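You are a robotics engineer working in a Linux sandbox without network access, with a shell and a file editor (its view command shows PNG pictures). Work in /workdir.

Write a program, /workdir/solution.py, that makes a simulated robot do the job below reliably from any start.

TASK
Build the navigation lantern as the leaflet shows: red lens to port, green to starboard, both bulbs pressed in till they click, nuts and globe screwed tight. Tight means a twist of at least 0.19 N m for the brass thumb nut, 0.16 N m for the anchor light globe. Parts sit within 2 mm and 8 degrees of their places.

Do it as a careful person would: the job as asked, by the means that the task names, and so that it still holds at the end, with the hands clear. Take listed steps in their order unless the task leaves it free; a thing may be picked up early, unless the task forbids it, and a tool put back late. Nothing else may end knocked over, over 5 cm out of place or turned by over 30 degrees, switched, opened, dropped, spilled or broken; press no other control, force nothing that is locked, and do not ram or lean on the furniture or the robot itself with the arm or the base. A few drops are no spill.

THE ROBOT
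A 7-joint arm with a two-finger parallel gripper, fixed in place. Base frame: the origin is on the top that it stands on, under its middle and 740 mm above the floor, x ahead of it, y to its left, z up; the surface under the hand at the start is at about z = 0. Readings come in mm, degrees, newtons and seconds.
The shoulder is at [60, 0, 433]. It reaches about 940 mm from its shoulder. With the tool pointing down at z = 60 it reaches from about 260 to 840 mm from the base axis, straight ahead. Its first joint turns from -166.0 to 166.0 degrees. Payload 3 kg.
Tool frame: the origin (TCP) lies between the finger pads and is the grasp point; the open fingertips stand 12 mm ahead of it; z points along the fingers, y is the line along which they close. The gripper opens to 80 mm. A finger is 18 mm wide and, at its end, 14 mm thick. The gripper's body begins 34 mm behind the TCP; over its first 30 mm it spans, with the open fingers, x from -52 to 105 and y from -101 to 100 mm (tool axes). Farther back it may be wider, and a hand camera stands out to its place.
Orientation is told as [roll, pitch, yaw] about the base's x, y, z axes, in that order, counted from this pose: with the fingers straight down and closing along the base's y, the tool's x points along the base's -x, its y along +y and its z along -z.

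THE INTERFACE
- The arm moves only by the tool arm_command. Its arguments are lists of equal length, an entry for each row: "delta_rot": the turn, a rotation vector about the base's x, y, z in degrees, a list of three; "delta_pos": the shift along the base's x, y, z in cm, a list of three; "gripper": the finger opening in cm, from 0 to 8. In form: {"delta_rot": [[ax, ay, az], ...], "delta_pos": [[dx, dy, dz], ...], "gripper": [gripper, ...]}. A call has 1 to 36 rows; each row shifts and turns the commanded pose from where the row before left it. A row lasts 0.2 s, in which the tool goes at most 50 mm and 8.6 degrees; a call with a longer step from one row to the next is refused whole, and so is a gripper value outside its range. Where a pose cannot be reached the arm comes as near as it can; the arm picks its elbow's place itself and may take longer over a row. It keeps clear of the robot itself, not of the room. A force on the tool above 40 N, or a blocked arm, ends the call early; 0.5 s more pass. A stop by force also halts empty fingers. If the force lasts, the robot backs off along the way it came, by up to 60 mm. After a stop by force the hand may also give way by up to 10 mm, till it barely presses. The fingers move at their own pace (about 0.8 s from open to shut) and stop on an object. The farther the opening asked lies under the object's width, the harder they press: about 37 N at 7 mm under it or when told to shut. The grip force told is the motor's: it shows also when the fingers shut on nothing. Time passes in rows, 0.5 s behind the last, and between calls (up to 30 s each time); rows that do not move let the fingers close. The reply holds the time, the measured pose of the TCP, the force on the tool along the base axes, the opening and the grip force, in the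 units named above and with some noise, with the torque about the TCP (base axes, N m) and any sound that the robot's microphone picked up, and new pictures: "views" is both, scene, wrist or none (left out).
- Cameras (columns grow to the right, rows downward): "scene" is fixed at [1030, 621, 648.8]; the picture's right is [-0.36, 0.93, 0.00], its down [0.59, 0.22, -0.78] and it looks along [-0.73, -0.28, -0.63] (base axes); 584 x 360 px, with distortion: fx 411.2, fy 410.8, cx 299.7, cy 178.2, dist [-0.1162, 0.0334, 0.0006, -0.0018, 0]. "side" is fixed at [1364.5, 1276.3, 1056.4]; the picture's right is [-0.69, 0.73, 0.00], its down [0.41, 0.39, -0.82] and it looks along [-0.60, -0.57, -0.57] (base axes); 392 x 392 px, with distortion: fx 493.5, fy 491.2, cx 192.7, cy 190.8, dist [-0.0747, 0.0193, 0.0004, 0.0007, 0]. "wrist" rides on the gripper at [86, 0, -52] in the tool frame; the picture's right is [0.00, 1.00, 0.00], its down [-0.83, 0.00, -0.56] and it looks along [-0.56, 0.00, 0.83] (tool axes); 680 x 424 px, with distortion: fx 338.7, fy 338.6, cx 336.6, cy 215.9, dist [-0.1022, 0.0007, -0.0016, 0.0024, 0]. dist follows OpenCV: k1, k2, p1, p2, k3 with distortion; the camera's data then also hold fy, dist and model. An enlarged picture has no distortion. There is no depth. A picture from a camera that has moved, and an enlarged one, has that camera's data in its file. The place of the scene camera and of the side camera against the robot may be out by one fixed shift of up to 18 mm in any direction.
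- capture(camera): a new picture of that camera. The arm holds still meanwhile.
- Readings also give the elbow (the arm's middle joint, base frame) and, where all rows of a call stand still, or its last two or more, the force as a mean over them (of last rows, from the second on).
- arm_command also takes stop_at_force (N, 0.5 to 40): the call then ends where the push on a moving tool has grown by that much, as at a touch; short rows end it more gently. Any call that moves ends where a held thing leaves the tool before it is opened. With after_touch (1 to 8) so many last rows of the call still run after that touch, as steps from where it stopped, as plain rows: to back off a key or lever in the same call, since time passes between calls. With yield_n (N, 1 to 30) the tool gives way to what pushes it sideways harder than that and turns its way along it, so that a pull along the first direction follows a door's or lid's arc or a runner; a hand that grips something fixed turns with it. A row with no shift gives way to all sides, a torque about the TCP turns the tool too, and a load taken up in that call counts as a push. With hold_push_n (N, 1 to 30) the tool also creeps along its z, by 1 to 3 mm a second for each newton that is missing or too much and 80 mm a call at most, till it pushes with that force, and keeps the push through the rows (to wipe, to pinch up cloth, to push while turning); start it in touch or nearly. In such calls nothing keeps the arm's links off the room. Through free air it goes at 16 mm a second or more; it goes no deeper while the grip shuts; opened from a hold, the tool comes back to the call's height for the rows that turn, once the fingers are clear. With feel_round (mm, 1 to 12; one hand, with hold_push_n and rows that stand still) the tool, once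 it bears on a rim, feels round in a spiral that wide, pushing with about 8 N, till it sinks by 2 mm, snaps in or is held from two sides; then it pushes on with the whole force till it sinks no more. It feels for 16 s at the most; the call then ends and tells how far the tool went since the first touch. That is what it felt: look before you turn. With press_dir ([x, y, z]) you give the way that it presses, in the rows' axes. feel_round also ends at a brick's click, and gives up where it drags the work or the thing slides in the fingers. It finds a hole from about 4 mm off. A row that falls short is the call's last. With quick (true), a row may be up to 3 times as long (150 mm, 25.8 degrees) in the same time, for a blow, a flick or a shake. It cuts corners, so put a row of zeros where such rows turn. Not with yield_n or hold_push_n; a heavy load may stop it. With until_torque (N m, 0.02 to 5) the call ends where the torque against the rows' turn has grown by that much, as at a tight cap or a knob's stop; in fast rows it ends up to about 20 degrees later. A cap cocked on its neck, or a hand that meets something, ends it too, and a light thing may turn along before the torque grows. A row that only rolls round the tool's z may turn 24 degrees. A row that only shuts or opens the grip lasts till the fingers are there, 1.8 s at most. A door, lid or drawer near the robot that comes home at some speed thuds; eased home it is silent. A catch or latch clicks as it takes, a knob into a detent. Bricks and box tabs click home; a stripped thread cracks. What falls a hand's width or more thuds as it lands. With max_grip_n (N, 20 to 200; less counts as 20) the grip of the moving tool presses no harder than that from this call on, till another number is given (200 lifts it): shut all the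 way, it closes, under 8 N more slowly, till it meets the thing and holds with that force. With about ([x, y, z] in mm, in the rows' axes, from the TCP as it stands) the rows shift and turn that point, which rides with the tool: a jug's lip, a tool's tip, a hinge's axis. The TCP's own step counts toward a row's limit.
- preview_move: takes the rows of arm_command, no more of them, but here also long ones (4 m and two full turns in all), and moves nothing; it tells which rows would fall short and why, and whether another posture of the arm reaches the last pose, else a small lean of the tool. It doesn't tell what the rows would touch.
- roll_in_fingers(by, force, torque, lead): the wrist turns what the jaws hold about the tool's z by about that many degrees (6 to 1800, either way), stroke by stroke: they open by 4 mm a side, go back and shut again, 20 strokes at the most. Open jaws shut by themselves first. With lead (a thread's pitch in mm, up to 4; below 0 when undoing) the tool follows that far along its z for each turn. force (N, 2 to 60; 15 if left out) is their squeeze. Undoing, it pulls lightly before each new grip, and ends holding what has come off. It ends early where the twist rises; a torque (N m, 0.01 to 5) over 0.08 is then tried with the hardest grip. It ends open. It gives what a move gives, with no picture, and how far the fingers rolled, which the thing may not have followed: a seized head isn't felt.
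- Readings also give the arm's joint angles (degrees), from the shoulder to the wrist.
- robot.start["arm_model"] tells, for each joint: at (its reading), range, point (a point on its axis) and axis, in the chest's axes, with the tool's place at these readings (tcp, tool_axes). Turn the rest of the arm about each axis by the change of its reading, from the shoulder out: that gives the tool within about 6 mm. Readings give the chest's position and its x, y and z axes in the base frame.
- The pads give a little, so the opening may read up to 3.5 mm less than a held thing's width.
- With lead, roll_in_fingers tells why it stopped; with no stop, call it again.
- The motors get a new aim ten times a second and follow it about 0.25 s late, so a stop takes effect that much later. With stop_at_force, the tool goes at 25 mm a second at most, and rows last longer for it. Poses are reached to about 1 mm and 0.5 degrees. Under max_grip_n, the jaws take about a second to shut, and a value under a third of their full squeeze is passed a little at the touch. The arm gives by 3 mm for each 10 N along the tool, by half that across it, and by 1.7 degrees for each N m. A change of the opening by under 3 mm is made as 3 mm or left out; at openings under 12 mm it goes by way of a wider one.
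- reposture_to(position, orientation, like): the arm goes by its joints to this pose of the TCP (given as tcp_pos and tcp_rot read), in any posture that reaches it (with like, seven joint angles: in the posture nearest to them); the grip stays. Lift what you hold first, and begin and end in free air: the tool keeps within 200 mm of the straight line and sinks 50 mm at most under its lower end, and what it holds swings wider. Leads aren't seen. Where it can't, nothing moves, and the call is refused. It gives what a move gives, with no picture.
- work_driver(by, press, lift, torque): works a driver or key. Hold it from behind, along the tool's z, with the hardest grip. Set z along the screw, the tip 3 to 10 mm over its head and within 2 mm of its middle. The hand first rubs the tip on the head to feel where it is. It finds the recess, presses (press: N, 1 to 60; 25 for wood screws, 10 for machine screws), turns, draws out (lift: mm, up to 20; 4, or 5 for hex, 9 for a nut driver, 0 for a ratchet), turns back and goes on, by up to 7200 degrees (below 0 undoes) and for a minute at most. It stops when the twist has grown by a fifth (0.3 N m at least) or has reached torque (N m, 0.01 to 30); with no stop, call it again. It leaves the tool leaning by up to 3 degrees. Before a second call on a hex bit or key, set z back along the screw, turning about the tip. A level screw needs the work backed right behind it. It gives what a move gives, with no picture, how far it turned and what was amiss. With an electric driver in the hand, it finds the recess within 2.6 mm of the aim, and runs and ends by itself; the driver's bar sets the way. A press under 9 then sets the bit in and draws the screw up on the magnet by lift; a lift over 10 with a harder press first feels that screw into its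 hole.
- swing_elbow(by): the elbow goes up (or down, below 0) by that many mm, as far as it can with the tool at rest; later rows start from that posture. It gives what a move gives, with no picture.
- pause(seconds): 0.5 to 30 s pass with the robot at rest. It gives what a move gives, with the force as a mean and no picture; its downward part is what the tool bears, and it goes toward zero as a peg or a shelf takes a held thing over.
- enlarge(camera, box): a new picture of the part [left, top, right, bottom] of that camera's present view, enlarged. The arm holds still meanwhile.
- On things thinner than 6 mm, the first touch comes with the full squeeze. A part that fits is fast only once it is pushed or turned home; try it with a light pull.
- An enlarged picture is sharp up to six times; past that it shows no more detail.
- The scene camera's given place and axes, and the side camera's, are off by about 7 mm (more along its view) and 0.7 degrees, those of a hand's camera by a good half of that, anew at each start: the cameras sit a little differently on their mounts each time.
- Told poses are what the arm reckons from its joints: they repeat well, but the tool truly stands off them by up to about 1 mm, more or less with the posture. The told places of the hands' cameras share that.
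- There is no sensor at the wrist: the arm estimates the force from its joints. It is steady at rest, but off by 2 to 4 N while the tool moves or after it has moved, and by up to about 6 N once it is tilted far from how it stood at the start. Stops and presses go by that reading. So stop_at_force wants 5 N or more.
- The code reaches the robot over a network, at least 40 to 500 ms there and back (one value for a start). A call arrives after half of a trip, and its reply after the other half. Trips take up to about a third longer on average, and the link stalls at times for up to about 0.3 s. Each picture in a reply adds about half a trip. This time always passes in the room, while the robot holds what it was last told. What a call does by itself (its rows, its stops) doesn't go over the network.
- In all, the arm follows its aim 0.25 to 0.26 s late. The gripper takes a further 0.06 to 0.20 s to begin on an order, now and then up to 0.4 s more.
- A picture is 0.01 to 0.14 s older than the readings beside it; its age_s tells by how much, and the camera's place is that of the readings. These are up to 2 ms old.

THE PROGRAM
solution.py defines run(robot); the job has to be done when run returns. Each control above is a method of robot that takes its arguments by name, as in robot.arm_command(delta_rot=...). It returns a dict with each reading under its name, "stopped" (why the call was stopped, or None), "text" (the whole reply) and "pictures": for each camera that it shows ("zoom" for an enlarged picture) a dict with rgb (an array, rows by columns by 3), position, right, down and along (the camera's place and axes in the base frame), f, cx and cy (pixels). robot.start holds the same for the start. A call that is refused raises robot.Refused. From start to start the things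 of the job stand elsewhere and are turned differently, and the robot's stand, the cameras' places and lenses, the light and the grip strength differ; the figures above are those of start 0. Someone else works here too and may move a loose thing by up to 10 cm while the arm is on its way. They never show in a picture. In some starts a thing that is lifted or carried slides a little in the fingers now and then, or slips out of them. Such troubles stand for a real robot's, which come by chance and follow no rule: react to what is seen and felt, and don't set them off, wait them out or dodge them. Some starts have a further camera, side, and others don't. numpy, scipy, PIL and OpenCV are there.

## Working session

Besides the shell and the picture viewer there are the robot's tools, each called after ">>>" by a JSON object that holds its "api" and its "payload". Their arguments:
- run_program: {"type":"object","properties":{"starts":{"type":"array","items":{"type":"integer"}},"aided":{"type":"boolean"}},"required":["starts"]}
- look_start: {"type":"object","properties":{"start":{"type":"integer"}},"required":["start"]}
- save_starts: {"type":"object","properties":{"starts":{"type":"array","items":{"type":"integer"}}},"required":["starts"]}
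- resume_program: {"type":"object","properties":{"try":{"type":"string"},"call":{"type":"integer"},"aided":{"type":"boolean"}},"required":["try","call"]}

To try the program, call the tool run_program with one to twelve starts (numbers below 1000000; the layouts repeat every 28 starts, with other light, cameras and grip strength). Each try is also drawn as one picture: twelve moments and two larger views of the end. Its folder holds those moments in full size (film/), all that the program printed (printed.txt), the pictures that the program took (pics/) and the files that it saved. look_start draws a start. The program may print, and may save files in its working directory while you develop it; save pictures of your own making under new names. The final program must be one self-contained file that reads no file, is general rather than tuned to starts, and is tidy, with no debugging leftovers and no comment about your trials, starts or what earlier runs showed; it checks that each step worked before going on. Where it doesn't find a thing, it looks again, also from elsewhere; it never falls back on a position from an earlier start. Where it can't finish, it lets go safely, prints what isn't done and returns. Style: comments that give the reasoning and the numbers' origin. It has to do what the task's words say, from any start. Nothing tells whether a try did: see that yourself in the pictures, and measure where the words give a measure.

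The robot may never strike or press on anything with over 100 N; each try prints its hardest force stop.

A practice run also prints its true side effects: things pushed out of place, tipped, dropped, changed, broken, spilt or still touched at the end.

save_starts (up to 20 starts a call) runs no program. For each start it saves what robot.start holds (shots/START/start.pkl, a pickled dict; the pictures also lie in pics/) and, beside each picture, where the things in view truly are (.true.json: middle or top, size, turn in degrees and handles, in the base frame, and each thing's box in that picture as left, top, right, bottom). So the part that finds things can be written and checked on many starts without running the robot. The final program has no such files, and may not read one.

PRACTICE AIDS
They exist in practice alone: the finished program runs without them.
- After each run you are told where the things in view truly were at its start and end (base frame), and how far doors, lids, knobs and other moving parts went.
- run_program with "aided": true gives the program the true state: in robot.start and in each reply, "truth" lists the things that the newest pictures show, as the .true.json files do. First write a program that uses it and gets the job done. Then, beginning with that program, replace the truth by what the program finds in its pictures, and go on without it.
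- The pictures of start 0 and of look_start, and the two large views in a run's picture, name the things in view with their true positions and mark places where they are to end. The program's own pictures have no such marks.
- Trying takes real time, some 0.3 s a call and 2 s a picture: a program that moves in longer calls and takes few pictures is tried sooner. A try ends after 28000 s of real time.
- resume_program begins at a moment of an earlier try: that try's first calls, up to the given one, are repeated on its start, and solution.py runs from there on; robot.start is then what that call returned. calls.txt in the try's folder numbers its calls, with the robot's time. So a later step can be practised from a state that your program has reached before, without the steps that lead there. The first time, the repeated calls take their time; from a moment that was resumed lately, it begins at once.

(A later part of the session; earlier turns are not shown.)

```bash
cd /workdir; cat src/50_plan.py src/35_kinds.py
```

```text
# ---------------------------------------------------------------------------------------------
# Room for the hand
# ---------------------------------------------------------------------------------------------

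def shell(x0, x1, y0, y1, z0, z1, step):
    """Points on a box's faces, at most step apart."""
    ticks = [np.linspace(a, b, int(np.ceil((b - a) / step)) + 1)
             for a, b in ((x0, x1), (y0, y1), (z0, z1))]
    grid = np.stack(np.meshgrid(*ticks), -1).reshape(-1, 3)
    return grid[(np.isclose(grid, [x0, y0, z0]) | np.isclose(grid, [x1, y1, z1])).any(1)]


# The hand in the tool's frame, from its data sheet and from pictures of it. A finger is given
# from its pad outward.
FINGER = np.vstack([shell(-9, 9, 0, 14, -6, 12, 4.7), shell(-9, 9, 0, 20, -16, -11, 5),
                    shell(-10, 10, 0, 26, -33, -21, 5.3)])
BODY = np.vstack([shell(-19, 19, -101, 101, -58, -34, 12), shell(-26, 26, -101, 101, -106, -70, 13),
                  shell(-52, -29, -16, 16, -81, -45, 12), shell(74, 98, -13, 13, -66, -50, 12),
                  shell(85, 109, -13, 13, -82, -64, 12), shell(30, 82, -6, 6, -90, -78, 12),
                  Shape(lathe([(45, -155), (45, -107), (44, -107), (44, -155)], n=20)).surface(16)])
LINK_RADIUS = 60.0  # the wrist's and the forearm's
# The robot's own mounting plate and base. With the margins below, the hand stays as far from
# them as the arm keeps by itself.
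STAND = Shape(block(-194, 148, -131, 217, 0, 106) + block(-100, 60, -85, 85, 0, 240)
              + moved(lathe([(0, 0), (100, 0), (100, 300), (0, 300)], n=16), pose([60, 0, 0])))


class Ground:
    """The height of what stands on the table, on a millimetre grid round the foot.

    All is taken as solid down to the table, so the way straight up is always free.
    """

    CORNER, SIZE = np.array([-520, -720]), (1440, 1000)

    def __init__(self, foot, solids):
        self.to_grid = shifted(inv(foot), -np.r_[self.CORNER, 0])
        self.bare = np.zeros(self.SIZE, np.float32)
        for triangles in solids:
            self.draw(triangles)
        self.layers = {}

    def draw(self, triangles):
        q = carry(self.to_grid, triangles)
        low = np.clip(q[..., :2].min((0, 1)) - 1, 0, self.SIZE[::-1]).astype(int)
        high = np.clip(q[..., :2].max((0, 1)) + 2, 0, self.SIZE[::-1]).astype(int)
        patch = self.bare[low[1]:high[1], low[0]:high[0]]
        if patch.size:
            new, tops = np.zeros_like(patch), triangles[..., 2].max(1)
            corners = np.round((q[..., :2] - low) * 8).astype(np.int32)
            for k in np.argsort(tops):
                cv2.fillConvexPoly(new, corners[k], float(tops[k]), shift=3)
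            np.maximum(patch, new, out=patch)

    def with_more(self, triangles):
        other = copy.copy(self)
        other.bare, other.layers = self.bare.copy(), {}
        other.draw(triangles)
        return other

    def height(self, points, margin):
        """The highest thing within margin mm of each point, measured level."""
        cell = max(1, margin // 6)
        if margin not in self.layers:
            coarse = cv2.dilate(self.bare, np.ones((cell, cell)), anchor=(0, 0))[::cell, ::cell]
            self.layers[margin] = cv2.dilate(coarse, disc(margin // cell))
        layer, A = self.layers[margin], self.to_grid.astype(points.dtype)
        u, v = (((points @ A[i, :3] + A[i, 3] + 0.5) / cell).astype(np.int32) for i in (0, 1))
        return layer[v.clip(0, layer.shape[0] - 1), u.clip(0, layer.shape[1] - 1)]

    def gap(self, T, points, margin):
        """For tool poses T, the least height of these points of the tool over the ground."""
        T = T.astype(np.float32)
        p = points.astype(np.float32) @ T[:, :3, :3].transpose(0, 2, 1) + T[:, None, :3, 3]
        return (p[..., 2] - self.height(p, margin)).min(1)

    def finger_gap(self, T, opening, margin):
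        half = np.broadcast_to(opening, len(T))[:, None] / 2 * T[:, :3, 1]
        gaps = []
        for side in (1, -1):
            U = T.copy()
            U[:, :3, 3] += side * half
            gaps.append(self.gap(U, FINGER * (1, side, 1), margin))
        return np.minimum(*gaps)

    def link_gap(self, chain, q):
        """The same for the links, as balls from behind the hand to half way up the forearm."""
        points, _, T = chain.forward(q)
        balls = [T[:, :3, 3] - 195 * T[:, :3, 2]]
        balls += [points[:, 4] + s * (points[:, 3] - points[:, 4]) for s in (0, 0.2, 0.4, 0.6)]
        p = np.stack(balls, 1)
        return np.min([p[..., 2] - self.height(p, int(r * LINK_RADIUS)) - h * LINK_RADIUS
                       for r, h in ((0.5, 1.0), (0.8, 0.87), (1.0, 0.6))], 0).min(1)


TALLEST = BOARD_TOP + 57  # the globe's top, as it stands on the board
HOVER = 60.0  # the hand comes straight down from this high, and looks first
NEAR_BASE = 185.0  # nearer to the first axis than this, the open fingers may meet the base
TIP_GAP = 1.2  # between the fingertips and the board: what the arm and the camera err in height


def raised(T, by):
    T = np.array(T)
    T[..., 2, 3] += by
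    return T


def tilt_cost(T):
    tilt = np.degrees(np.arccos(np.clip(-T[..., 2, 2], -1, 1)))
    return np.where(tilt < 72, tilt / 30 + (tilt / 40) ** 2, np.inf)


def rate(chain, ground, T, opening, wanted=True):
    """A cost for each tool pose, infinite where it is out of reach or touches; and its posture."""
    cost, q = np.full(len(T), np.inf), np.zeros((len(T), 7))
    opening = np.broadcast_to(opening, len(T))
    k = np.flatnonzero((tilt_cost(T) < np.inf) & wanted)
    k = k[ground.gap(T[k], BODY[::9], 7) > 3]
    k = k[ground.finger_gap(T[k], opening[k], 2) > 0.9]
    k = k[ground.gap(T[k], BODY, 7) > 3]
    if len(k):
        q[k], room = chain.solve(T[k])
        room = np.minimum(room, chain.solve(raised(T[k], 15), q[k])[1] + 1)
        good = (room > 2) & (ground.link_gap(chain, q[k]) > 3)
        k, room = k[good], room[good]
        cost[k] = (np.maximum(0, 12 - room) / 4 + (ground.finger_gap(T[k], opening[k], 4) < 0.9)
                   + (ground.gap(T[k], BODY, 14) < 8) + tilt_cost(T[k]))
    return cost, q


def way_is_free(chain, ground, q0, q1, opening, load, narrow):
    """Whether the hand, and the points of a load in it, pass clear from posture q0 to q1."""
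    q = np.linspace(q0, q1, int(np.abs(q1 - q0).max() / 1.5) + 3)
    T, margin = chain.forward(q)[2], 6 if narrow else 14
    gaps = [ground.finger_gap(T, opening, margin), ground.gap(T, BODY, margin),
            ground.link_gap(chain, q)]
    # A loose part may have been put anywhere since it was seen: keep over the tallest.
    lowest = FINGER
    if load is not None:
        gaps.append(ground.gap(T, load, margin))
        lowest = np.vstack([FINGER, load])
    high = (T[:, 2, :3] @ lowest.T + T[:, 2, 3:]).min() > TALLEST
    return np.min(gaps) > 4 if narrow else np.min(gaps) > 10 and high


def column(chain, T, q):
    """The poses above T, 15 mm apart, as high as the arm reaches; and their postures.

    Near the robot the hand draws away from its base once it is over the loose parts. Where the
    elbow can't fold or stretch enough, the hand leans by as little as will do.
    """
    out = (T[:3, 3] - chain.points[0]) * (1, 1, 0)
    rise = np.arange(15, 460, 15)
    needed = max(0, NEAR_BASE - np.linalg.norm(out))
    away = np.minimum(rise, T[2, 3] + rise - TALLEST - 15).clip(0, needed)
    places = T[:3, 3] + rise[:, None] * Z + away[:, None] * unit(out)
    turns = [turn(unit(np.cross(Z, out)), lean) @ T[:3, :3]
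             for lean in (0, 5, -5, 10, -10, 15, -15, 20, -20)]
    poses = np.array([[pose(p, R) for R in turns] for p in places])
    # In rows the arm swings its elbow as it needs, so either its posture or the plain one will do.
    (kept, room), (plain, plain_room) = chain.solve(poses, q), chain.solve(poses)
    postures = np.where(room[:, None] > 1, kept, plain).reshape(len(poses), -1, 7)
    good = np.maximum(room, plain_room).reshape(len(poses), -1) > 1
    level = np.arange(np.argmin(np.r_[good.any(1), False]))
    lean = good.argmax(1)[level]
    return [T, *poses[level, lean]], [q, *postures[level, lean]]


def above(chain, T, q, rise):
    """The pose of that column which is at least so high above T, and its posture."""
    poses, postures = column(chain, T, q)
    k = min(int(np.ceil(rise / 15)), len(poses) - 1)
    return poses[k], postures[k]


def find_way(chain, ground, ends, postures, opening, load):
    """The lowest free way between two poses: straight up, across by the joints, straight down.

    Gives the poses on the way up, the posture in which to arrive, and the poses on the way down.
    """
    (up, leave), (down, arrive) = (column(chain, T, q) for T, q in zip(ends, postures))
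    levels = sorted(itertools.product(range(len(up)), range(len(down))), key=sum)
    # Where the arm can't rise well clear of all, a narrow way has to do, and then the highest.
    for narrow in (False, True):
        for i, j in levels[::-1] if narrow else levels:
            step = up[i][2, 3] - down[j][2, 3]
            if abs(step) < 8 or (i == 0 or j == len(down) - 1) and step > 0 or (
                    j == 0 or i == len(up) - 1) and step < 0:
                if way_is_free(chain, ground, leave[i], arrive[j], opening, load, narrow):
                    return up[:i + 1], arrive[j], down[j::-1]
    return None


# ---------------------------------------------------------------------------------------------
# Choosing a grasp
# ---------------------------------------------------------------------------------------------

# reach is the tool's pose in the part's frame as the fingers come down, and grasp the same once
# they have shut and squared the part. target is the part's pose at the end. A carry that is not
# final only sets the part down where, or how, it can be taken better.
Carry = namedtuple("Carry", "cost reach grasp opening width touch pick_q final target put put_q",
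                   defaults=(None, None, None))


def release_for(width):
    return np.clip(width + 8, 12, 80)


def variants(square, awkward):
    """Ways to depart from square grasps: for each its grasp's index, a turn and a shift.

    Awkward ones stand off square, so that the part turns as the fingers shut, or hold back, so
    that only the pads' ends take it.
    """
    k, closing, none = np.arange(len(square)), square[:, :3, 1], np.zeros((len(square), 3))
    # Where a part lies at a slant, only level fingers get down to its lower edge.
    slant = (abs(closing[:, 2]) > 0.07) & (abs(closing[:, 2]) < 0.35)
    level = np.degrees(np.cross(closing, unit(closing * (1, 1, 0))))
    ways = [(k, none, none), (k[slant], level[slant], none[slant])]
    if awkward:
        ways += [(k, none + side * a * Z, none) for a in (7, 15, 30, 45) for side in (-1, 1)]
        ways += [(k, none, by * np.cross(closing, Z)) for by in (-7, -4, 4, 7)]
    return map(np.concatenate, zip(*ways))


def list_picks(chain, ground, kind, T, awkward=False):
    """The grasps that are possible on a part at T, as carries without a target, best first."""
    # A picture leaves the part's height open by a millimetre or so, but it rests on the ground.
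    corners = carry(T, kind.shape.corners)
    T = raised(T, np.clip((ground.height(corners, 0) - corners[:, 2]).max(), -1.5, 1.5))
    k = np.flatnonzero(tilt_cost(T @ kind.grasps) < np.inf)
    i, swing, shift = variants(T @ kind.grasps[k], awkward)
    k, off, back = k[i], np.linalg.norm(swing, axis=1), np.linalg.norm(shift, axis=1)
    square = T @ kind.grasps[k]
    square[:, :3, 3] += shift
    tools = square.copy()
    tools[:, :3, :3] = turn(swing) @ square[:, :3, :3]
    # 6 mm a side allow for what the camera and the arm err; 3 mm where that doesn't fit.
    crowded = ground.with_more(carry(T, kind.shape.triangles))
    span = kind.widths[k] + np.sin(np.radians(off)) * np.where(kind.widths[k] < 10, 18, 12)
    wide, narrow = (np.clip(span + 2 * gap, 12, 80) for gap in (6, 3))
    wide_gap, narrow_gap = (crowded.finger_gap(tools, w, 2) for w in (wide, narrow))
    tight = wide_gap < np.minimum(narrow_gap - 2, 0)
    opening = np.where(tight, narrow, wide)
    # On a low part the hand stays up by as much as its fingertips need.
    lift = np.maximum(0, TIP_GAP - np.where(tight, narrow_gap, wide_gap))
    cost, q = rate(chain, crowded, raised(tools, lift), opening, lift < 15)
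    cost += kind.costs[k] + lift / 4 + off / 8 + back / 3 + 2 * tight
    final = kind.final[k] & (lift < 3) & (off + back == 0)
    good = cost < np.inf
    width, square, tools, opening, lift, cost, q, final = (
        v[good] for v in (kind.widths[k], square, tools, opening, lift, cost, q, final))
    # On a very low one the fingertips go down till they touch.
    touch = (lift > 0) & (kind.bite(inv(T) @ raised(tools, lift))[1] < 4)
    reach, grasp = (inv(T) @ raised(t, lift - TIP_GAP * touch) for t in (tools, square))
    sides, bite = kind.bite(reach)
    good = bite > (3.5 if kind.turned and not awkward else 1.2)
    good &= (sides.max(0) < opening / 2 - 1.5) & (abs(kind.bite(grasp)[0].sum(0) - width) < 2)
    good &= ground.finger_gap(raised(tools, lift), width, 1) > 0.5
    cost += np.maximum(0, 6 - bite) / 2 + touch
    return [Carry(cost[i], reach[i], grasp[i], opening[i], width[i], touch[i], q[i], final[i])
            for i in np.argsort(cost) if good[i]]


def list_puts(chain, ground, picks, targets_for):
    """The carries that take one of these picks to one of its targets, best first."""
    found, best = [], np.inf
    for pick in picks:
        if pick.cost > best:
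            continue
        targets, extra = targets_for(pick)
        # What is laid on its side needs no squaring: it can be let go just as it was taken.
        upright = targets[0, 2, 2] > 0.9
        tools = targets @ (pick.grasp if upright else pick.reach)
        # The part is lowered till it touches, so the fingertips may stay a little higher.
        tools = raised(tools, 0 if pick.final else 2 * TIP_GAP)
        cost, q = rate(chain, ground, tools, release_for(pick.width))
        cost += pick.cost + extra + np.abs(q - pick.pick_q).max(1) / 200
        found += [pick._replace(cost=cost[i], target=targets[i], put=tools[i], put_q=q[i])
                  for i in np.flatnonzero(cost < np.inf)]
        best = min(best, cost.min())
    return sorted(found, key=lambda c: c.cost)


def varied(carries, count):
    """The first few carries whose targets differ clearly from each other."""
    kept = []
    for c in carries:
        gaps = (untwist(inv(c.target) @ k.target) for k in kept)
        if all(np.linalg.norm(g[:3]) > 90 or np.linalg.norm(g[3:]) > 50 for g in gaps):
            kept.append(c)
            yield c
        if len(kept) == count:
            return


def free_spots(chain, ground, foot, near):
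    """Clear places on the board within easy reach, near a point but not at it; and their costs."""
    x, y = np.meshgrid(np.arange(BOARD[0] + 40, BOARD[1] - 39, 10),
                       np.arange(BOARD[2] + 40, BOARD[3] - 39, 10))
    p = carry(foot, np.c_[x.ravel(), y.ravel(), np.full(x.size, BOARD_TOP)])
    level = foot[2, 3] + BOARD_TOP + 1
    reach = np.linalg.norm((p - chain.points[0])[:, :2], axis=1)
    p = p[(ground.height(p, 42) < level) & (reach > 320) & (reach < 730)]
    way = np.linalg.norm((p - near)[:, :2], axis=1)
    cost = way / 300 + (way < 45) + (ground.height(p, 60) > level) + (ground.height(p, 130) > 90)
    keep = []
    for i in np.argsort(cost):
        if not keep or np.linalg.norm(p[keep] - p[i], axis=1).min() > 35:
            keep.append(i)
    return p[keep], cost[keep]


def set_downs(chain, ground, kind, picks, rest, spots, spot_cost):
    """The carries that leave the part on a free spot, resting in the given way."""
    yaws = range(0, 360, 20)
    targets = np.array([kind.resting(rest, *p, yaw) for p in spots for yaw in yaws])

    def targets_for(pick):
        # A round part lies on any side: take the one that faces away from the hand.
        roll = -heading(pick.grasp[:3, 2]) if kind.turned and rest else 0
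        return targets @ pose(R=turn(Z, roll)), np.repeat(spot_cost, len(yaws))

    def clear(pick):
        tools = raised(targets_for(pick)[0][:len(yaws)] @ pick.grasp, 2 * TIP_GAP)
        return ((ground.finger_gap(tools, release_for(pick.width), 2) > 0.9)
                & (ground.gap(tools, BODY[::9], 7) > 3)).any()

    least = [p.cost + tilt_cost(targets_for(p)[0][0] @ p.grasp) for p in picks]
    usable = (picks[i]._replace(final=False) for i in np.argsort(least) if least[i] < np.inf)
    return list_puts(chain, ground, itertools.islice(filter(clear, usable), 12), targets_for)


def tumbles(chain, ground, kind, pick, spots, spot_cost):
    """For a part so held that it can't be set down squarely: the carries that lower it till it
    touches, and leave it to settle. Nearly upright is best; else it should lie as low as it can.
    """
    turns = [turn(Z, yaw) @ turn([roll, lean, 0]) @ FINGERS_DOWN @ pick.grasp[:3, :3].T
             for yaw in range(0, 360, 45) for lean in range(-60, 61, 20) for roll in (-30, 0, 30)]
    targets = np.array([kind.standing(R, *p) for p in spots[:4] for R in turns])
    cost = (targets[:, 2, :3] @ kind.shape.middle + targets[:, 2, 3]) / 4 - 8 * targets[:, 2, 2]
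    cost += np.repeat(spot_cost[:4], len(turns))
    return list_puts(chain, ground, [pick._replace(final=False)], lambda _: (targets, cost))


def choose_carry(chain, ground, foot, kind, T, seats, picks=None, stops=3):
    """The next carry on the way from pose T to one of the seats, with that many stops at most."""
    picks = list_picks(chain, ground, kind, T) if picks is None else picks
    if kind.rest_of(T) == 0:
        direct = list_puts(chain, ground, [p for p in picks if p.final], lambda pick: (seats, 0))
        if direct:
            return direct[0]
    if not stops or not picks:
        return None
    spots, spot_cost = free_spots(chain, ground, foot, carry(T, kind.shape.middle))
    # Upright at once if it can be done; else onto a side first, where it can be stood up.
    sides = [r for r, R in enumerate(kind.rests) if abs(R[2, 2]) < 0.5]
    for left in range(stops if len(spots) else 0):
        for rest in sides if left else [0]:
            for option in varied(set_downs(chain, ground, kind, picks, rest, spots, spot_cost), 6):
                if choose_carry(chain, ground, foot, kind, option.target, seats, stops=left):
                    return option
    return None
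Pinch = namedtuple("Pinch", "point closing width cost leans", defaults=[np.arange(-180, 180, 7.5)])


class Kind:
    """A kind of part: its shape, the ways it can rest and the ways the fingers can take it.

    The hand may come at a pinch from any side of its closing direction; lean is its angle from
    straight above the upright part. Only grasps that lean by most_lean or less can put the part
    in its place. turned says that it is round; usual are the rests in which it is mostly found.
    """

    def __init__(self, name, colours, shape, rests, pinches, most_lean, turned=False, usual=(0,)):
        self.name, self.colours = name, colours.split()
        self.shape, self.turned, self.usual = shape, turned, usual
        self.rests = [np.eye(3)] + rests
        found = []
        for point, closing, width, cost, leans in pinches:
            for y in (unit(closing), -unit(closing)):
                level = abs(y[2]) < 0.5
                z = -Z if level else X
                for lean in leans:
                    found.append((pose(point, turn(y, lean) @ np.c_[np.cross(y, z), y, z]), width,
                                  cost, level and abs(lean) <= most_lean))
        self.grasps, self.widths, self.costs, self.final = map(np.array, zip(*found))
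        self.cloud = shape.surface(2.5)

    def bite(self, G):
        """For tool poses G in the part's frame: how far to each side it reaches between the
        fingers, and how far inside the pads they first touch it (below zero: not with the pads).
        """
        G = G.astype(np.float32)
        x, y, z = ((self.cloud - G[:, None, :3, 3]) @ G[:, :3, :3]).transpose(2, 0, 1)
        # Behind the pads the fingers stand back by more than 2.5 mm.
        between = np.where((abs(x) < 9) & (z < 12), [y, -y] - 2.5 * (z < -10), -99)
        sides = between.max(2)
        inside = np.where(between > sides[..., None] - 0.7, np.minimum(9 - abs(x), 12 - abs(z)), -1)
        on_palm = ((abs(x) < 20) & (z < -31)).any(1)
        return sides, np.where(on_palm, -1, inside.max(2).min(0))

    def fits(self, G, width):
        """Whether a grasp G is close to one that can put the part in its place."""
        same = self.grasps[self.final & (abs(self.widths - width) < 3)]
        return ((np.linalg.norm(same[:, :3, 3] - G[:3, 3], axis=1) < 9)
                & (same[:, :3, 2] @ G[:3, 2] > np.cos(np.radians(12)))).any()

    def standing(self, R, x, y, level):
        """The pose, turned by R, in which it touches this level with its middle over x, y."""
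        middle = R @ self.shape.middle
        return pose([x - middle[0], y - middle[1], level - (self.shape.corners @ R[2]).min()], R)

    def resting(self, rest, x, y, level, yaw):
        return self.standing(turn(Z, yaw) @ self.rests[rest], x, y, level)

    def levelled(self, T):
        """The same pose; a round part that lies is taken to lie with its y level."""
        if self.turned and abs(T[2, 2]) < 0.9:
            return T @ pose(R=turn(Z, heading(-T[2, :3])))
        return T

    def is_odd(self, T):
        return self.rest_of(T) not in self.usual

    def rest_of(self, T):
        return int(np.argmax([self.levelled(T)[2, :3] @ R[2] for R in self.rests]))


def round_pinches(heights, width, cost=0):
    return [Pinch([0, 0, z], turn(Z, a) @ Y, width, cost + 0.5 * k)
            for k, z in enumerate(heights) for a in range(0, 180, 15)]


def bulb_kind(name, base, body, length):
    pinches = round_pinches([length - 7], 2 * body) + [Pinch([0, 0, length / 2], Z, length, 2)]
    return Kind(name, "pale", bulb_shape(base, body, length), [ON_SIDE, ON_HEAD], pinches, 0, True,
                usual=(0, 1))


def lens_kind(name, colour, span):
    # By the wall, with the whole finger on it. The square pads turn a curved wall till it is in
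    # line with their nearer side, so the hand must lean by well under 45 degrees.
    leans = np.arange(-37.5, 38, 7.5)
    pinches = [Pinch(turn(Z, a) @ [38, 0, 36], turn(Z, a) @ X, 4.5, abs(a) / 15, leans)
               for a in range(-40, 41, 10) if abs(a) < span / 2 - 15]
    # Or by the two ends, or by the top and the bottom.
    end = turn(Z, span / 2) @ [40, 0, 0]
    pinches += [Pinch([end[0], 0, z], Y, 2 * end[1], 2) for z in (32, 22)]
    pinches += [Pinch([38, 0, 22.5], Z, 45, 2)]
    return Kind(name, colour, lens_shape(span), [turn(Y, -90), ON_SIDE], pinches, 25)


ON_SIDE, ON_HEAD = turn(Y, 90), turn(Y, 180)
LARGE_BULB = bulb_kind("large bulb", 7.5, 12, 40)
SMALL_BULB = bulb_kind("small bulb", 5.5, 9.2, 38)
RED_LENS = lens_kind("red lens", "red", 93)
GREEN_LENS = lens_kind("green lens", "green", 93)
STERN_LENS = lens_kind("stern lens", "pale", 115.9)
# A fallen screen is propped up by its flange: 5.4 mm over 24 mm is 13 degrees.
LIGHT_SCREEN = Kind("screen", "black", SCREEN,
                    [turn(X, 90) @ turn(Z, 13), turn(X, -90) @ turn(Z, -13), ON_SIDE],
                    [Pinch([-2.5, 0, 37], Y, 5, 0), Pinch([0, 0, 35], X, 27, 1.5),
                     Pinch([0, 0, 23], X, 27, 2)], 25)
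LANTERN_DECK = Kind("deck", "black pale", DECK, [], round_pinches([19.5], 40), 0)
THUMB_NUT = Kind("nut", "brass", NUT, [ON_SIDE, ON_HEAD],
                 round_pinches([15, 10, 19], 24.6), 0, True)
# The globe is best taken by its glass, so that its wider cap rests on the pads if it slides.
ANCHOR_GLOBE = Kind("globe", "black pale", GLOBE, [ON_SIDE, ON_HEAD],
                    round_pinches([34], 50) + round_pinches([46, 8], 53, 1), 0, True)
LENSES = [RED_LENS, GREEN_LENS, STERN_LENS]
TOP_FOR_BOTTOM = pose([0, 0, 45], turn(X, 180))
KINDS = [LARGE_BULB, LIGHT_SCREEN, RED_LENS, GREEN_LENS, STERN_LENS, LANTERN_DECK, THUMB_NUT,
         SMALL_BULB, ANCHOR_GLOBE]
```

```bash
cd /workdir; cat src/30_shapes.py; cat tmp/st.py tmp/rp.py tmp/drop.py tmp/hooks.py src/dev_log.py
```

```text
# ---------------------------------------------------------------------------------------------
# The kit. Sizes are measured from enlarged pictures. A part's origin lies at its bottom, on its
# axis. The foot's frame has x to the bow, y to port and its origin on the table.
# ---------------------------------------------------------------------------------------------

BOARD_TOP, PLATE_TOP, FLOOR, RIM, SOCKET_TOP = 9.2, 20.2, 45.7, 53, 56.6
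DECK_SEAT, DECK_TOP, STUD_TOP = 91.4, 96, 107
BOARD = (-190.0, 140.0, -420.0, 420.0)
SECTOR = 112.5  # the side lights' arc: screens and studs stand at this bearing from the bow
STUDS = [pose(R=turn(Z, a)) @ pose([57, 0, 0]) for a in (0, SECTOR, -SECTOR)]
SLOTS = [pose(R=turn(Z, a)) @ pose([31.75, 0, FLOOR]) for a in (0, SECTOR, -SECTOR)]


def bulb_shape(base, body, length):
    return Shape(lathe([(0, 0), (base - 1.2, 0), (base, 1.2), (base, 14), (body, 14),
                        (body, length - 2), (body - 2, length), (0, length)], n=24))


def lens_shape(span):
    return Shape(lathe([(39.2, 0), (40, 1), (40, 45), (36, 45), (36, 1), (36.8, 0)], span, 16))


def deck_shape():
    faces = lathe([(0, 0), (48, 0), (48, 3.2), (20, 3.2), (20, 17.5), (16.3, 17.5), (16.3, 3.2),
                   (9.1, 3.2), (9.1, 16), (5.6, 16), (5.6, 3.2), (0, 3.2)], n=48)
    for stud in STUDS:
        faces += moved(lathe([(8, 0), (8, 3.9), (3.5, 3.9), (3.5, 0)], n=16), stud)
    return Shape(faces)


def foot_shape():
    faces = lathe([(0, 41), (48, 41), (48, FLOOR), (44, FLOOR), (44, RIM), (40.5, RIM),
                   (40.5, FLOOR), (35.5, FLOOR), (35.5, RIM), (32, RIM), (32, FLOOR), (0, FLOOR)])
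    return Shape(faces + moved(SCREEN.faces, SLOTS[0]))


SCREEN = Shape(block(-13.5, 10.5, -2.5, 2.5, 0, 45.4) + block(10.5, 13.5, -2.5, 2.5, 0, 7.5)
               + block(10.5, 13.5, -7.9, 7.9, 7.5, 45.4))
NUT = Shape(lathe([(7, 0), (7, 5.4), (12.3, 5.4), (12.3, 15.4), (3.3, 15.4), (3.3, 0)]))
GLOBE = Shape(lathe([(21.2, 0), (26.6, 0), (26.6, 14.5), (25, 14.5), (25, 47), (26.4, 47),
                     (26.4, 51), (22, 53.2), (14, 55.1), (0, 56), (0, 47), (23, 47), (23, 14.5),
                     (21.2, 14.5)]))
DECK = deck_shape()
PLATE = Shape(block(-85, 85, -100, 100, PLATE_TOP - 0.1, PLATE_TOP))
LABELS = Shape([face for y in (-96.2, 54.2) for face in
                block(-61.3, -41.1, y, y + 42, PLATE_TOP + 0.5, PLATE_TOP + 0.51)])
LETTERS = Shape([face for x in (-83, 68) for face in
                 block(x, x + 15, -28, 28, PLATE_TOP, PLATE_TOP + 0.5)])
FOOT = foot_shape()
SOCKET = Shape(lathe([(11.5, FLOOR), (11.5, SOCKET_TOP), (7.7, SOCKET_TOP), (7.7, FLOOR)], n=24))
POSTS = Shape([f for stud in STUDS for f in
               moved(lathe([(0, FLOOR), (3, FLOOR), (3, STUD_TOP), (0, STUD_TOP)], n=12), stud)])
PEDESTAL = Shape(lathe([(0, PLATE_TOP), (42, PLATE_TOP), (48, 41), (0, 41)], n=16)
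                 + [f for stud in STUDS for f in moved(block(-12, 8, -8, 8, 39, FLOOR), stud)])
# The board carries wooden holders for the bulbs and the screens, and a wash basket stands off
# its port end.
RINGS = [(75, 170), (75, -320)]
RACKS = [(x - 6.5, x + 6.5, 152, 188, BOARD_TOP, 17) for x in (-20, -95)]
HOLDERS = Shape([f for rack in RACKS for f in block(*rack)] + [f for x, y in RINGS for f in moved(
    lathe([(15, BOARD_TOP), (15, 17), (8, 17), (8, BOARD_TOP)], n=16), pose([x, y, 0]))])
BASKET = Shape(block(-184, 107, 441, 700, 0, 68))
STEPS = [(*BOARD, 0, BOARD_TOP), (-85, 85, -100, 100, BOARD_TOP, PLATE_TOP)]
BOARD_BLOCK, PLATE_BLOCK = (Shape(block(*step)) for step in STEPS)


def level_at(x, y):
    """The height of table, board or plate at this place in the foot's frame."""
    return np.max([top * ((x > x0) & (x < x1) & (y > y0) & (y < y1))
                   for x0, x1, y0, y1, _, top in STEPS], 0)


def clearances(points):
    """How far a cloud in the foot's frame is from the table, each step and each holder."""
    x, y, z = points.T
    gaps = [z] + [np.max([x0 - x, x - x1, y0 - y, y - y1, z - top], 0)
                  for x0, x1, y0, y1, _, top in STEPS + RACKS]
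    gaps += [np.maximum(np.hypot(x - a, y - b) - 15, z - 17) for a, b in RINGS]
    return np.min(gaps, 1)


def fingers(width):
    """The two fingers in the tool's frame, a little oversize, for what they hide."""
    faces = []
    for side in (pose(), pose(R=turn(Z, 180))):
        y = width / 2
        section = [(y, 13), (y, -40), (y + 28, -40), (y + 28, -24), (y + 15, -4), (y + 15, 13)]
        faces += moved(prism(section, -10.5, 10.5), side @ pose(R=np.c_[Y, Z, X]))
    return Shape(faces)


# The roots of the open fingers' black pads; toward their faces the pads are rounded.
PADS = Shape([face for y in (-48.8, 44) for face in block(-9.4, 9.6, y, y + 4.8, -5.1, 8.9)])
PAD_FACES = Shape([face for y in (-44.1, 42.9) for face in block(-9.7, 9.9, y, y + 1.2, -5.4, 9.2)])

# The leaflet leans back at 60 degrees. Its origin is under its lower edge.
LEAFLET_TOP, LEAFLET_LEAN = 265, 0.575
LEAFLET = Shape(moved(prism([(0.7, 3), (0.8, 3), (151.4, LEAFLET_TOP), (151.3, LEAFLET_TOP)],
                            -210.5, 210.5), pose(R=turn(X, 90))))


def leaflet_room(wider):
    """The leaflet and the room under it, as steps."""
    return Shape([face for z in range(0, LEAFLET_TOP, 5) for face in
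                  block(z * LEAFLET_LEAN - 2, 195, -211 - wider, 211 + wider, 0, z + 5)])
exec(open('/workdir/tmp/dev.py').read()); exec(open('/workdir/tmp/truth.py').read())
class R_: pass
def rundir(run): return sorted(glob.glob('/workdir/runs/*'+run))[-1]
def state(run,k):
    st=pickle.load(open(rundir(run)+'/state%02d.pkl'%k,'rb')); r=R_(); r.start=st['start']; b=Job(r); K={k.name:k for k in KINDS}
    b.mount,b.foot,b.khaki,b.on_tool=[st[k] for k in('mount','foot','khaki','on_tool')]; b.leaflet=leaflet_room(3),st['leaf']
    b.loose,b.mounted=[[Part(K[n],T,None,s) for n,T,s in st[x]] for x in('loose','mounted')]
    return b
def view_at(b,L,i):
    b.arm.note([e[2] for e in L[:i] if e[2] and 'width' in e[2]][-1]); return b.seen(L[i][2]['pictures']['zoom'])
def recal(run):
    b=state(run,1); L=loadlog(run); V=[view_at(b,L,i) for i,e in enumerate(L[:20]) if e[0]=='enlarge'][1:5]
    b.foot=pose(b.foot[:3,3],turn(Z,heading(b.foot[:3,0]))); b.calibrate(V,5); b.calibrate(V,4,True); return b,L,V
# replay a logged run from state k up to call `upto` with the present source
exec(open('/workdir/tmp/st.py').read())
class End(BaseException): pass
class Replay:
    class Refused(Exception): pass
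    def __init__(s,L,n,upto,start): s.L,s.n,s.upto,s.start=L,n,upto,start
    def say(s,*a): print('   #',s.n,*a)
    def __getattr__(s,name):
        def call(**kw):
            s.n+=1
            if s.n>s.upto or s.n>=len(s.L): raise End('end')
            e=s.L[s.n]
            if e[0]!=name: raise End('diverged at %d: %s for %s'%(s.n,name,e[0]))
            if e[2] is None: raise s.Refused('logged')
            return e[2]
        return call
def replay(run,k,upto,L=None):
    L=L or loadlog(run); st=pickle.load(open(rundir(run)+'/state%02d.pkl'%k,'rb')); b=state(run,k)
    b.robot=b.arm.robot=Replay(L,st['call'],upto,st['start'])
    b.arm.note([e[2] for e in L[:st['call']+1] if e[2] and 'width' in e[2]][-1]); b.arm.aim,b.arm.opening=st['aim'],st['opening']
    steps=list(b.steps())
    try:
        for s in steps[k:]: b.attempt(*s[1:])
    except End as e: print(run,e)
    return b
# practice only: lets go of a carried part at a random place on its way, once a step at most
DROP=dict(rng=None,done=set(),p=0.3,job=None)
@_wrap(Hand,'bring')
def _(old,b,planner,plan):
    if DROP['rng'] is None: DROP['rng']=np.random.default_rng(int(b.foot[0,3]*1e4)%99991)
    key=len(b.mounted); armed=key not in DROP['done'] and plan is not None and plan.final
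    if armed: DROP['done'].add(key)
    DROP['job']=b if armed and DROP['rng'].random()<DROP['p'] else None
    try: return old(b,planner,plan)
    finally: DROP['job']=None
@_wrap(Arm,'jump')
def _(old,arm,T,q,splits=3):
    b,DROP['job']=DROP['job'],None
    if b is None: return old(arm,T,q,splits)
    f=DROP['rng'].uniform(0.05,0.8); mid=arm.joints+f*(q-arm.joints)
    old(arm,arm.chain.forward(mid[None])[2][0],mid)
    arm.grip(min(80,arm.width+14)); arm.robot.pause(seconds=0.5); arm.grip(0)
    print('DROPPED',b.held.kind.name,_f(carry(inv(b.foot),arm.tool[:3,3]).round()))
    arm.stopped='test drop'; return False
# dev hooks: logging, overlays, state save/restore
import os
def _overlay(view,items,gam=0.6):
    im=(255*(view.rgb/255.)**gam).astype(np.uint8)[...,::-1].copy()
    for shape,T in items:
        Tc=inv(view.camera)@T
        try: P,al,rim=visible_edges(view,shape,Tc,count=250)
        except Exception: continue
        for (u,v),r in zip(view.pixels(carry(Tc,P)),rim): im[int(round(v)),int(round(u))]=(0,0,255) if r else (255,255,0)
    return im
def _snap(b,name,items): cv2.imwrite('o%04d_%s.jpg'%(b.robot.n,name.replace(' ','_')),_overlay(b.last,items),[1,92])
def _wrap(cls,name):
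    def deco(f):
        old=getattr(cls,name); setattr(cls,name,lambda self,*a,**k: f(old,self,*a,**k))
    return deco
def _f(v): return str(np.round(v,1).tolist()).replace(' ','')
@_wrap(Bench,'look')
def _(old,b,*a,**k): b.last=old(b,*a,**k); return b.last
@_wrap(Bench,'notice')
def _(old,b,view,*a,**k):
    t=time.process_time(); was=list(b.loose); r=old(b,view,*a,**k); last,b.last=b.last,view
    b.robot.say('notice %.1fs'%(time.process_time()-t),['%s r%d %s s%.1f'%(p.kind.name,p.kind.rest_of(p.T),_f(p.middle()),p.sharp) for p in r],'gone',[p.kind.name for p in was if p not in b.loose])
    _snap(b,'notice%d'%(id(view)%997),[(p.kind.shape,p.T) for p in b.loose]); b.last=last; return r
@_wrap(Bench,'foot_in')
def _(old,b,view,*a):
    F=old(b,view,*a); b.robot.say('foot',np.round(untwist(inv(b.foot)@F),2)); return F
@_wrap(Hand,'plan')
def _(old,b,part,*a):
    t=time.process_time(); c=old(b,part,*a)
    b.robot.say('plan %.1fs'%(time.process_time()-t),part.kind.name,c and 'cost %.1f final %s w%.0f o%.0f T%d tilt %.0f>%.0f to %s r%d'%(c.cost,c.final,c.width,c.opening,c.touch,angle((part.T@c.reach)[:3,2],-Z),angle(c.put[:3,2],-Z),_f(c.target[:3,3]),part.kind.rest_of(c.target))); return c
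@_wrap(Hand,'replan')
def _(old,b,*a):
    c=old(b,*a); b.robot.say('REPLAN',c.final,_f(c.target[:3,3])); return c
@_wrap(Hand,'inspect')
def _(old,b):
    T=b.gripped; FITS.clear(); s=old(b); b.robot.say('inhand',b.held.kind.name,FITS[0],np.round(untwist(b.held.T@inv(T)),1),'w',b.arm.width,'' if T is b.gripped else 'SLID')
    _snap(b,'hand',[(b.held.kind.shape,b.last.tool@b.held.T)]); return s
@_wrap(Hand,'lower')
def _(old,b,tool,*a):
    n=b.robot.n; r=old(b,tool,*a); F=b.arm.tool[:3,:3]; b.robot.say('lower',b.held.kind.name,r,'off',_f(F.T@(b.arm.tool-tool)[:3,3]*(1,1,-1)),'calls',b.robot.n-n); return r
@_wrap(Hand,'put_in')
def _(old,b,*a,**k):
    n=b.robot.n; T=old(b,*a,**k); b.robot.say('put_in',b.held.kind.name,'height %.1f'%(b.arm.tool-T)[2,3],'calls',b.robot.n-n); return T
@_wrap(Job,'measure')
def _(old,b,name,point,fit,*a):
    def f():
        s,r=fit()
        if name=='nut': b.robot.say('gap %.2f sup %.2f'%(r[0],s)); _snap(b,'gap',[(NUT,pose(r[1]+(r[0]-17)*Z))])
        else:
            p=b.fresh; b.robot.say('sits',name,'%.2f'%s,np.round(np.r_[carry(inv(p.T)@r,p.kind.shape.middle)-p.kind.shape.middle,rotvec(inv(p.T)@r)],1)); _snap(b,'sits',[(p.kind.shape,r)])
        return s,r
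    return old(b,name,point,f,*a)
FITS=[]; _settle=settle
def settle(S,*a,**k):
    x=_settle(S,*a,**k); FITS.append('%.2f/%d'%(S[0].support,S[0].rim.sum())); del FITS[40:]; return x
_ribs=ribs_at_ends
def ribs_at_ends(view,T,hiding):
    r=_ribs(view,T,hiding)
    if SPY: SPY[0].say('RIBS',_f(r),'up %.1f'%T[2,2]); pickle.dump((view,T,hiding),open('ribs%04d.pkl'%SPY[0].n,'wb')) if 0 else np.savez('ribs%04d.npz'%SPY[0].n,T=T,camera=view.camera,rgb=view.rgb,f=view.f,centre=view.centre)
    return r
_print=print
def print(*a,**k):
    _print(*a,**k)
    if 'file' not in k and SPY: SPY[0].say('>>',*a)
SPY=[]
def save_state(b,k):
    pk=lambda L:[(p.kind.name,p.T,p.sharp) for p in L]
    st=dict(mount=b.mount,foot=b.foot,leaf=b.leaflet[1],khaki=b.khaki,on_tool=b.on_tool,aim=b.arm.aim,opening=b.arm.opening,loose=pk(b.loose),mounted=pk(b.mounted),call=b.robot.n,k=k,start=b.robot.start0)
    pickle.dump(st,open('state%02d.pkl'%k,'wb')); b.robot.say('STATE',k,'call',b.robot.n)
def load_state(robot,path):
    st=pickle.load(open(path,'rb')); now=robot.start; robot.start=robot.start0=st['start']; b=Job(robot); b.arm.note(now); robot.n=st['call']; K={k.name:k for k in KINDS}
    b.mount,b.foot,b.khaki,b.on_tool,b.arm.aim,b.arm.opening=[st[k] for k in('mount','foot','khaki','on_tool','aim','opening')]; b.leaflet=leaflet_room(3),st['leaf']
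    b.loose,b.mounted=[[Part(K[n],T,None,s) for n,T,s in st[x]] for x in('loose','mounted')]
    return b,st['k']
def dev_run(robot,stop=99,resume=None,skip=(),then=None):
    robot=Spy(robot); SPY.append(robot); robot.start0=dict(robot.start,pictures={'wrist':robot.start['pictures']['wrist']}) if not resume else None; t0=time.time()
    job,k=load_state(robot,resume) if resume else (Job(robot),0)
    steps=list(job.steps())
    while k<min(stop,len(steps)):
        if k not in skip:
            if not job.attempt(*steps[k][1:]): print('NOT DONE',k,steps[k][0]); break
            robot.say('DONE',k,steps[k][0],'t%.0f real %.0f'%(robot.t,time.time()-t0))
        k+=1; save_state(job,k)
    else: print('reached',k,'t%.0f real %.0f calls %d'%(robot.t,time.time()-t0,robot.n))
    if then: then(job)
    job.attempt(job.withdraw)
import pickle, time, traceback
np.set_printoptions(precision=2, suppress=True, linewidth=200)
class Spy:
    """dev only: records all calls"""
    def __init__(self, robot):
        self._r = robot; self.start = robot.start; self.Refused = robot.Refused; self.log = [('start', {}, robot.start)]
        self._f = open('trace.txt', 'w'); self._p = open('log.pkl', 'wb'); pickle.dump(self.log[0], self._p); self.n = 0; self.t = 0
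    def say(self, *a):
        print('   #', *a, file=self._f, flush=True)
    def __getattr__(self, name):
        fn = getattr(self._r, name)
        def call(**kw):
            self.n += 1
            short = {k: v for k, v in kw.items() if k not in ('delta_pos', 'delta_rot', 'gripper', 'like')}
            for k in ('position', 'orientation', 'box'):
                if k in short: short[k] = np.round(short[k], 1).tolist()
            if 'delta_pos' in kw:
                short = dict(n=len(kw['gripper']), d=np.round(np.sum(kw['delta_pos'], 0) * 10, 1).tolist(), r=np.round(np.sum(kw['delta_rot'], 0), 1).tolist(), g=round(kw['gripper'][-1] * 10, 1), **short)
            try: r = fn(**kw)
            except Exception as e:
                print(self.n, name, short, 'REFUSED', e, file=self._f, flush=True); pickle.dump((name, kw, None), self._p); raise
            known = ('time', 'tcp_pos', 'tcp_rot', 'wrist_force', 'wrist_torque', 'width', 'grasp_force', 'joint angles', 'elbow', 'chest position', 'chest axes', 'text', 'pictures', 'truth', 'stopped', "joints allow a turn about the tool's z of")
            extra = [l for l in r['text'].split('\n') if l.split(':')[0] not in known and not l.startswith(('zoom', 'wrist', 'scene', 'side', 'picture'))]
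            s = ''; self.t = r.get('time', 0)
            if 'tcp_pos' in r and name not in ('enlarge', 'capture'): s = 't%.0f p%s r%s F%s M%s w%s g%s' % (r['time'], r['tcp_pos'], r['tcp_rot'], r['wrist_force'], r['wrist_torque'], r['width'], r['grasp_force'])
            print(self.n, name, str(short).replace("'", '').replace(', ', ','), '->', s.replace(', ', ','), r['stopped'] or '', ' | '.join(extra), file=self._f, flush=True)
            r2 = dict(r)
            if 'pictures' in r2: r2['pictures'] = {k: dict(v, rgb=cv2.imencode('.png', v['rgb'])[1]) for k, v in r2['pictures'].items()}
            pickle.dump((name, kw, r2), self._p); self._p.flush()
            return r
        return call
```

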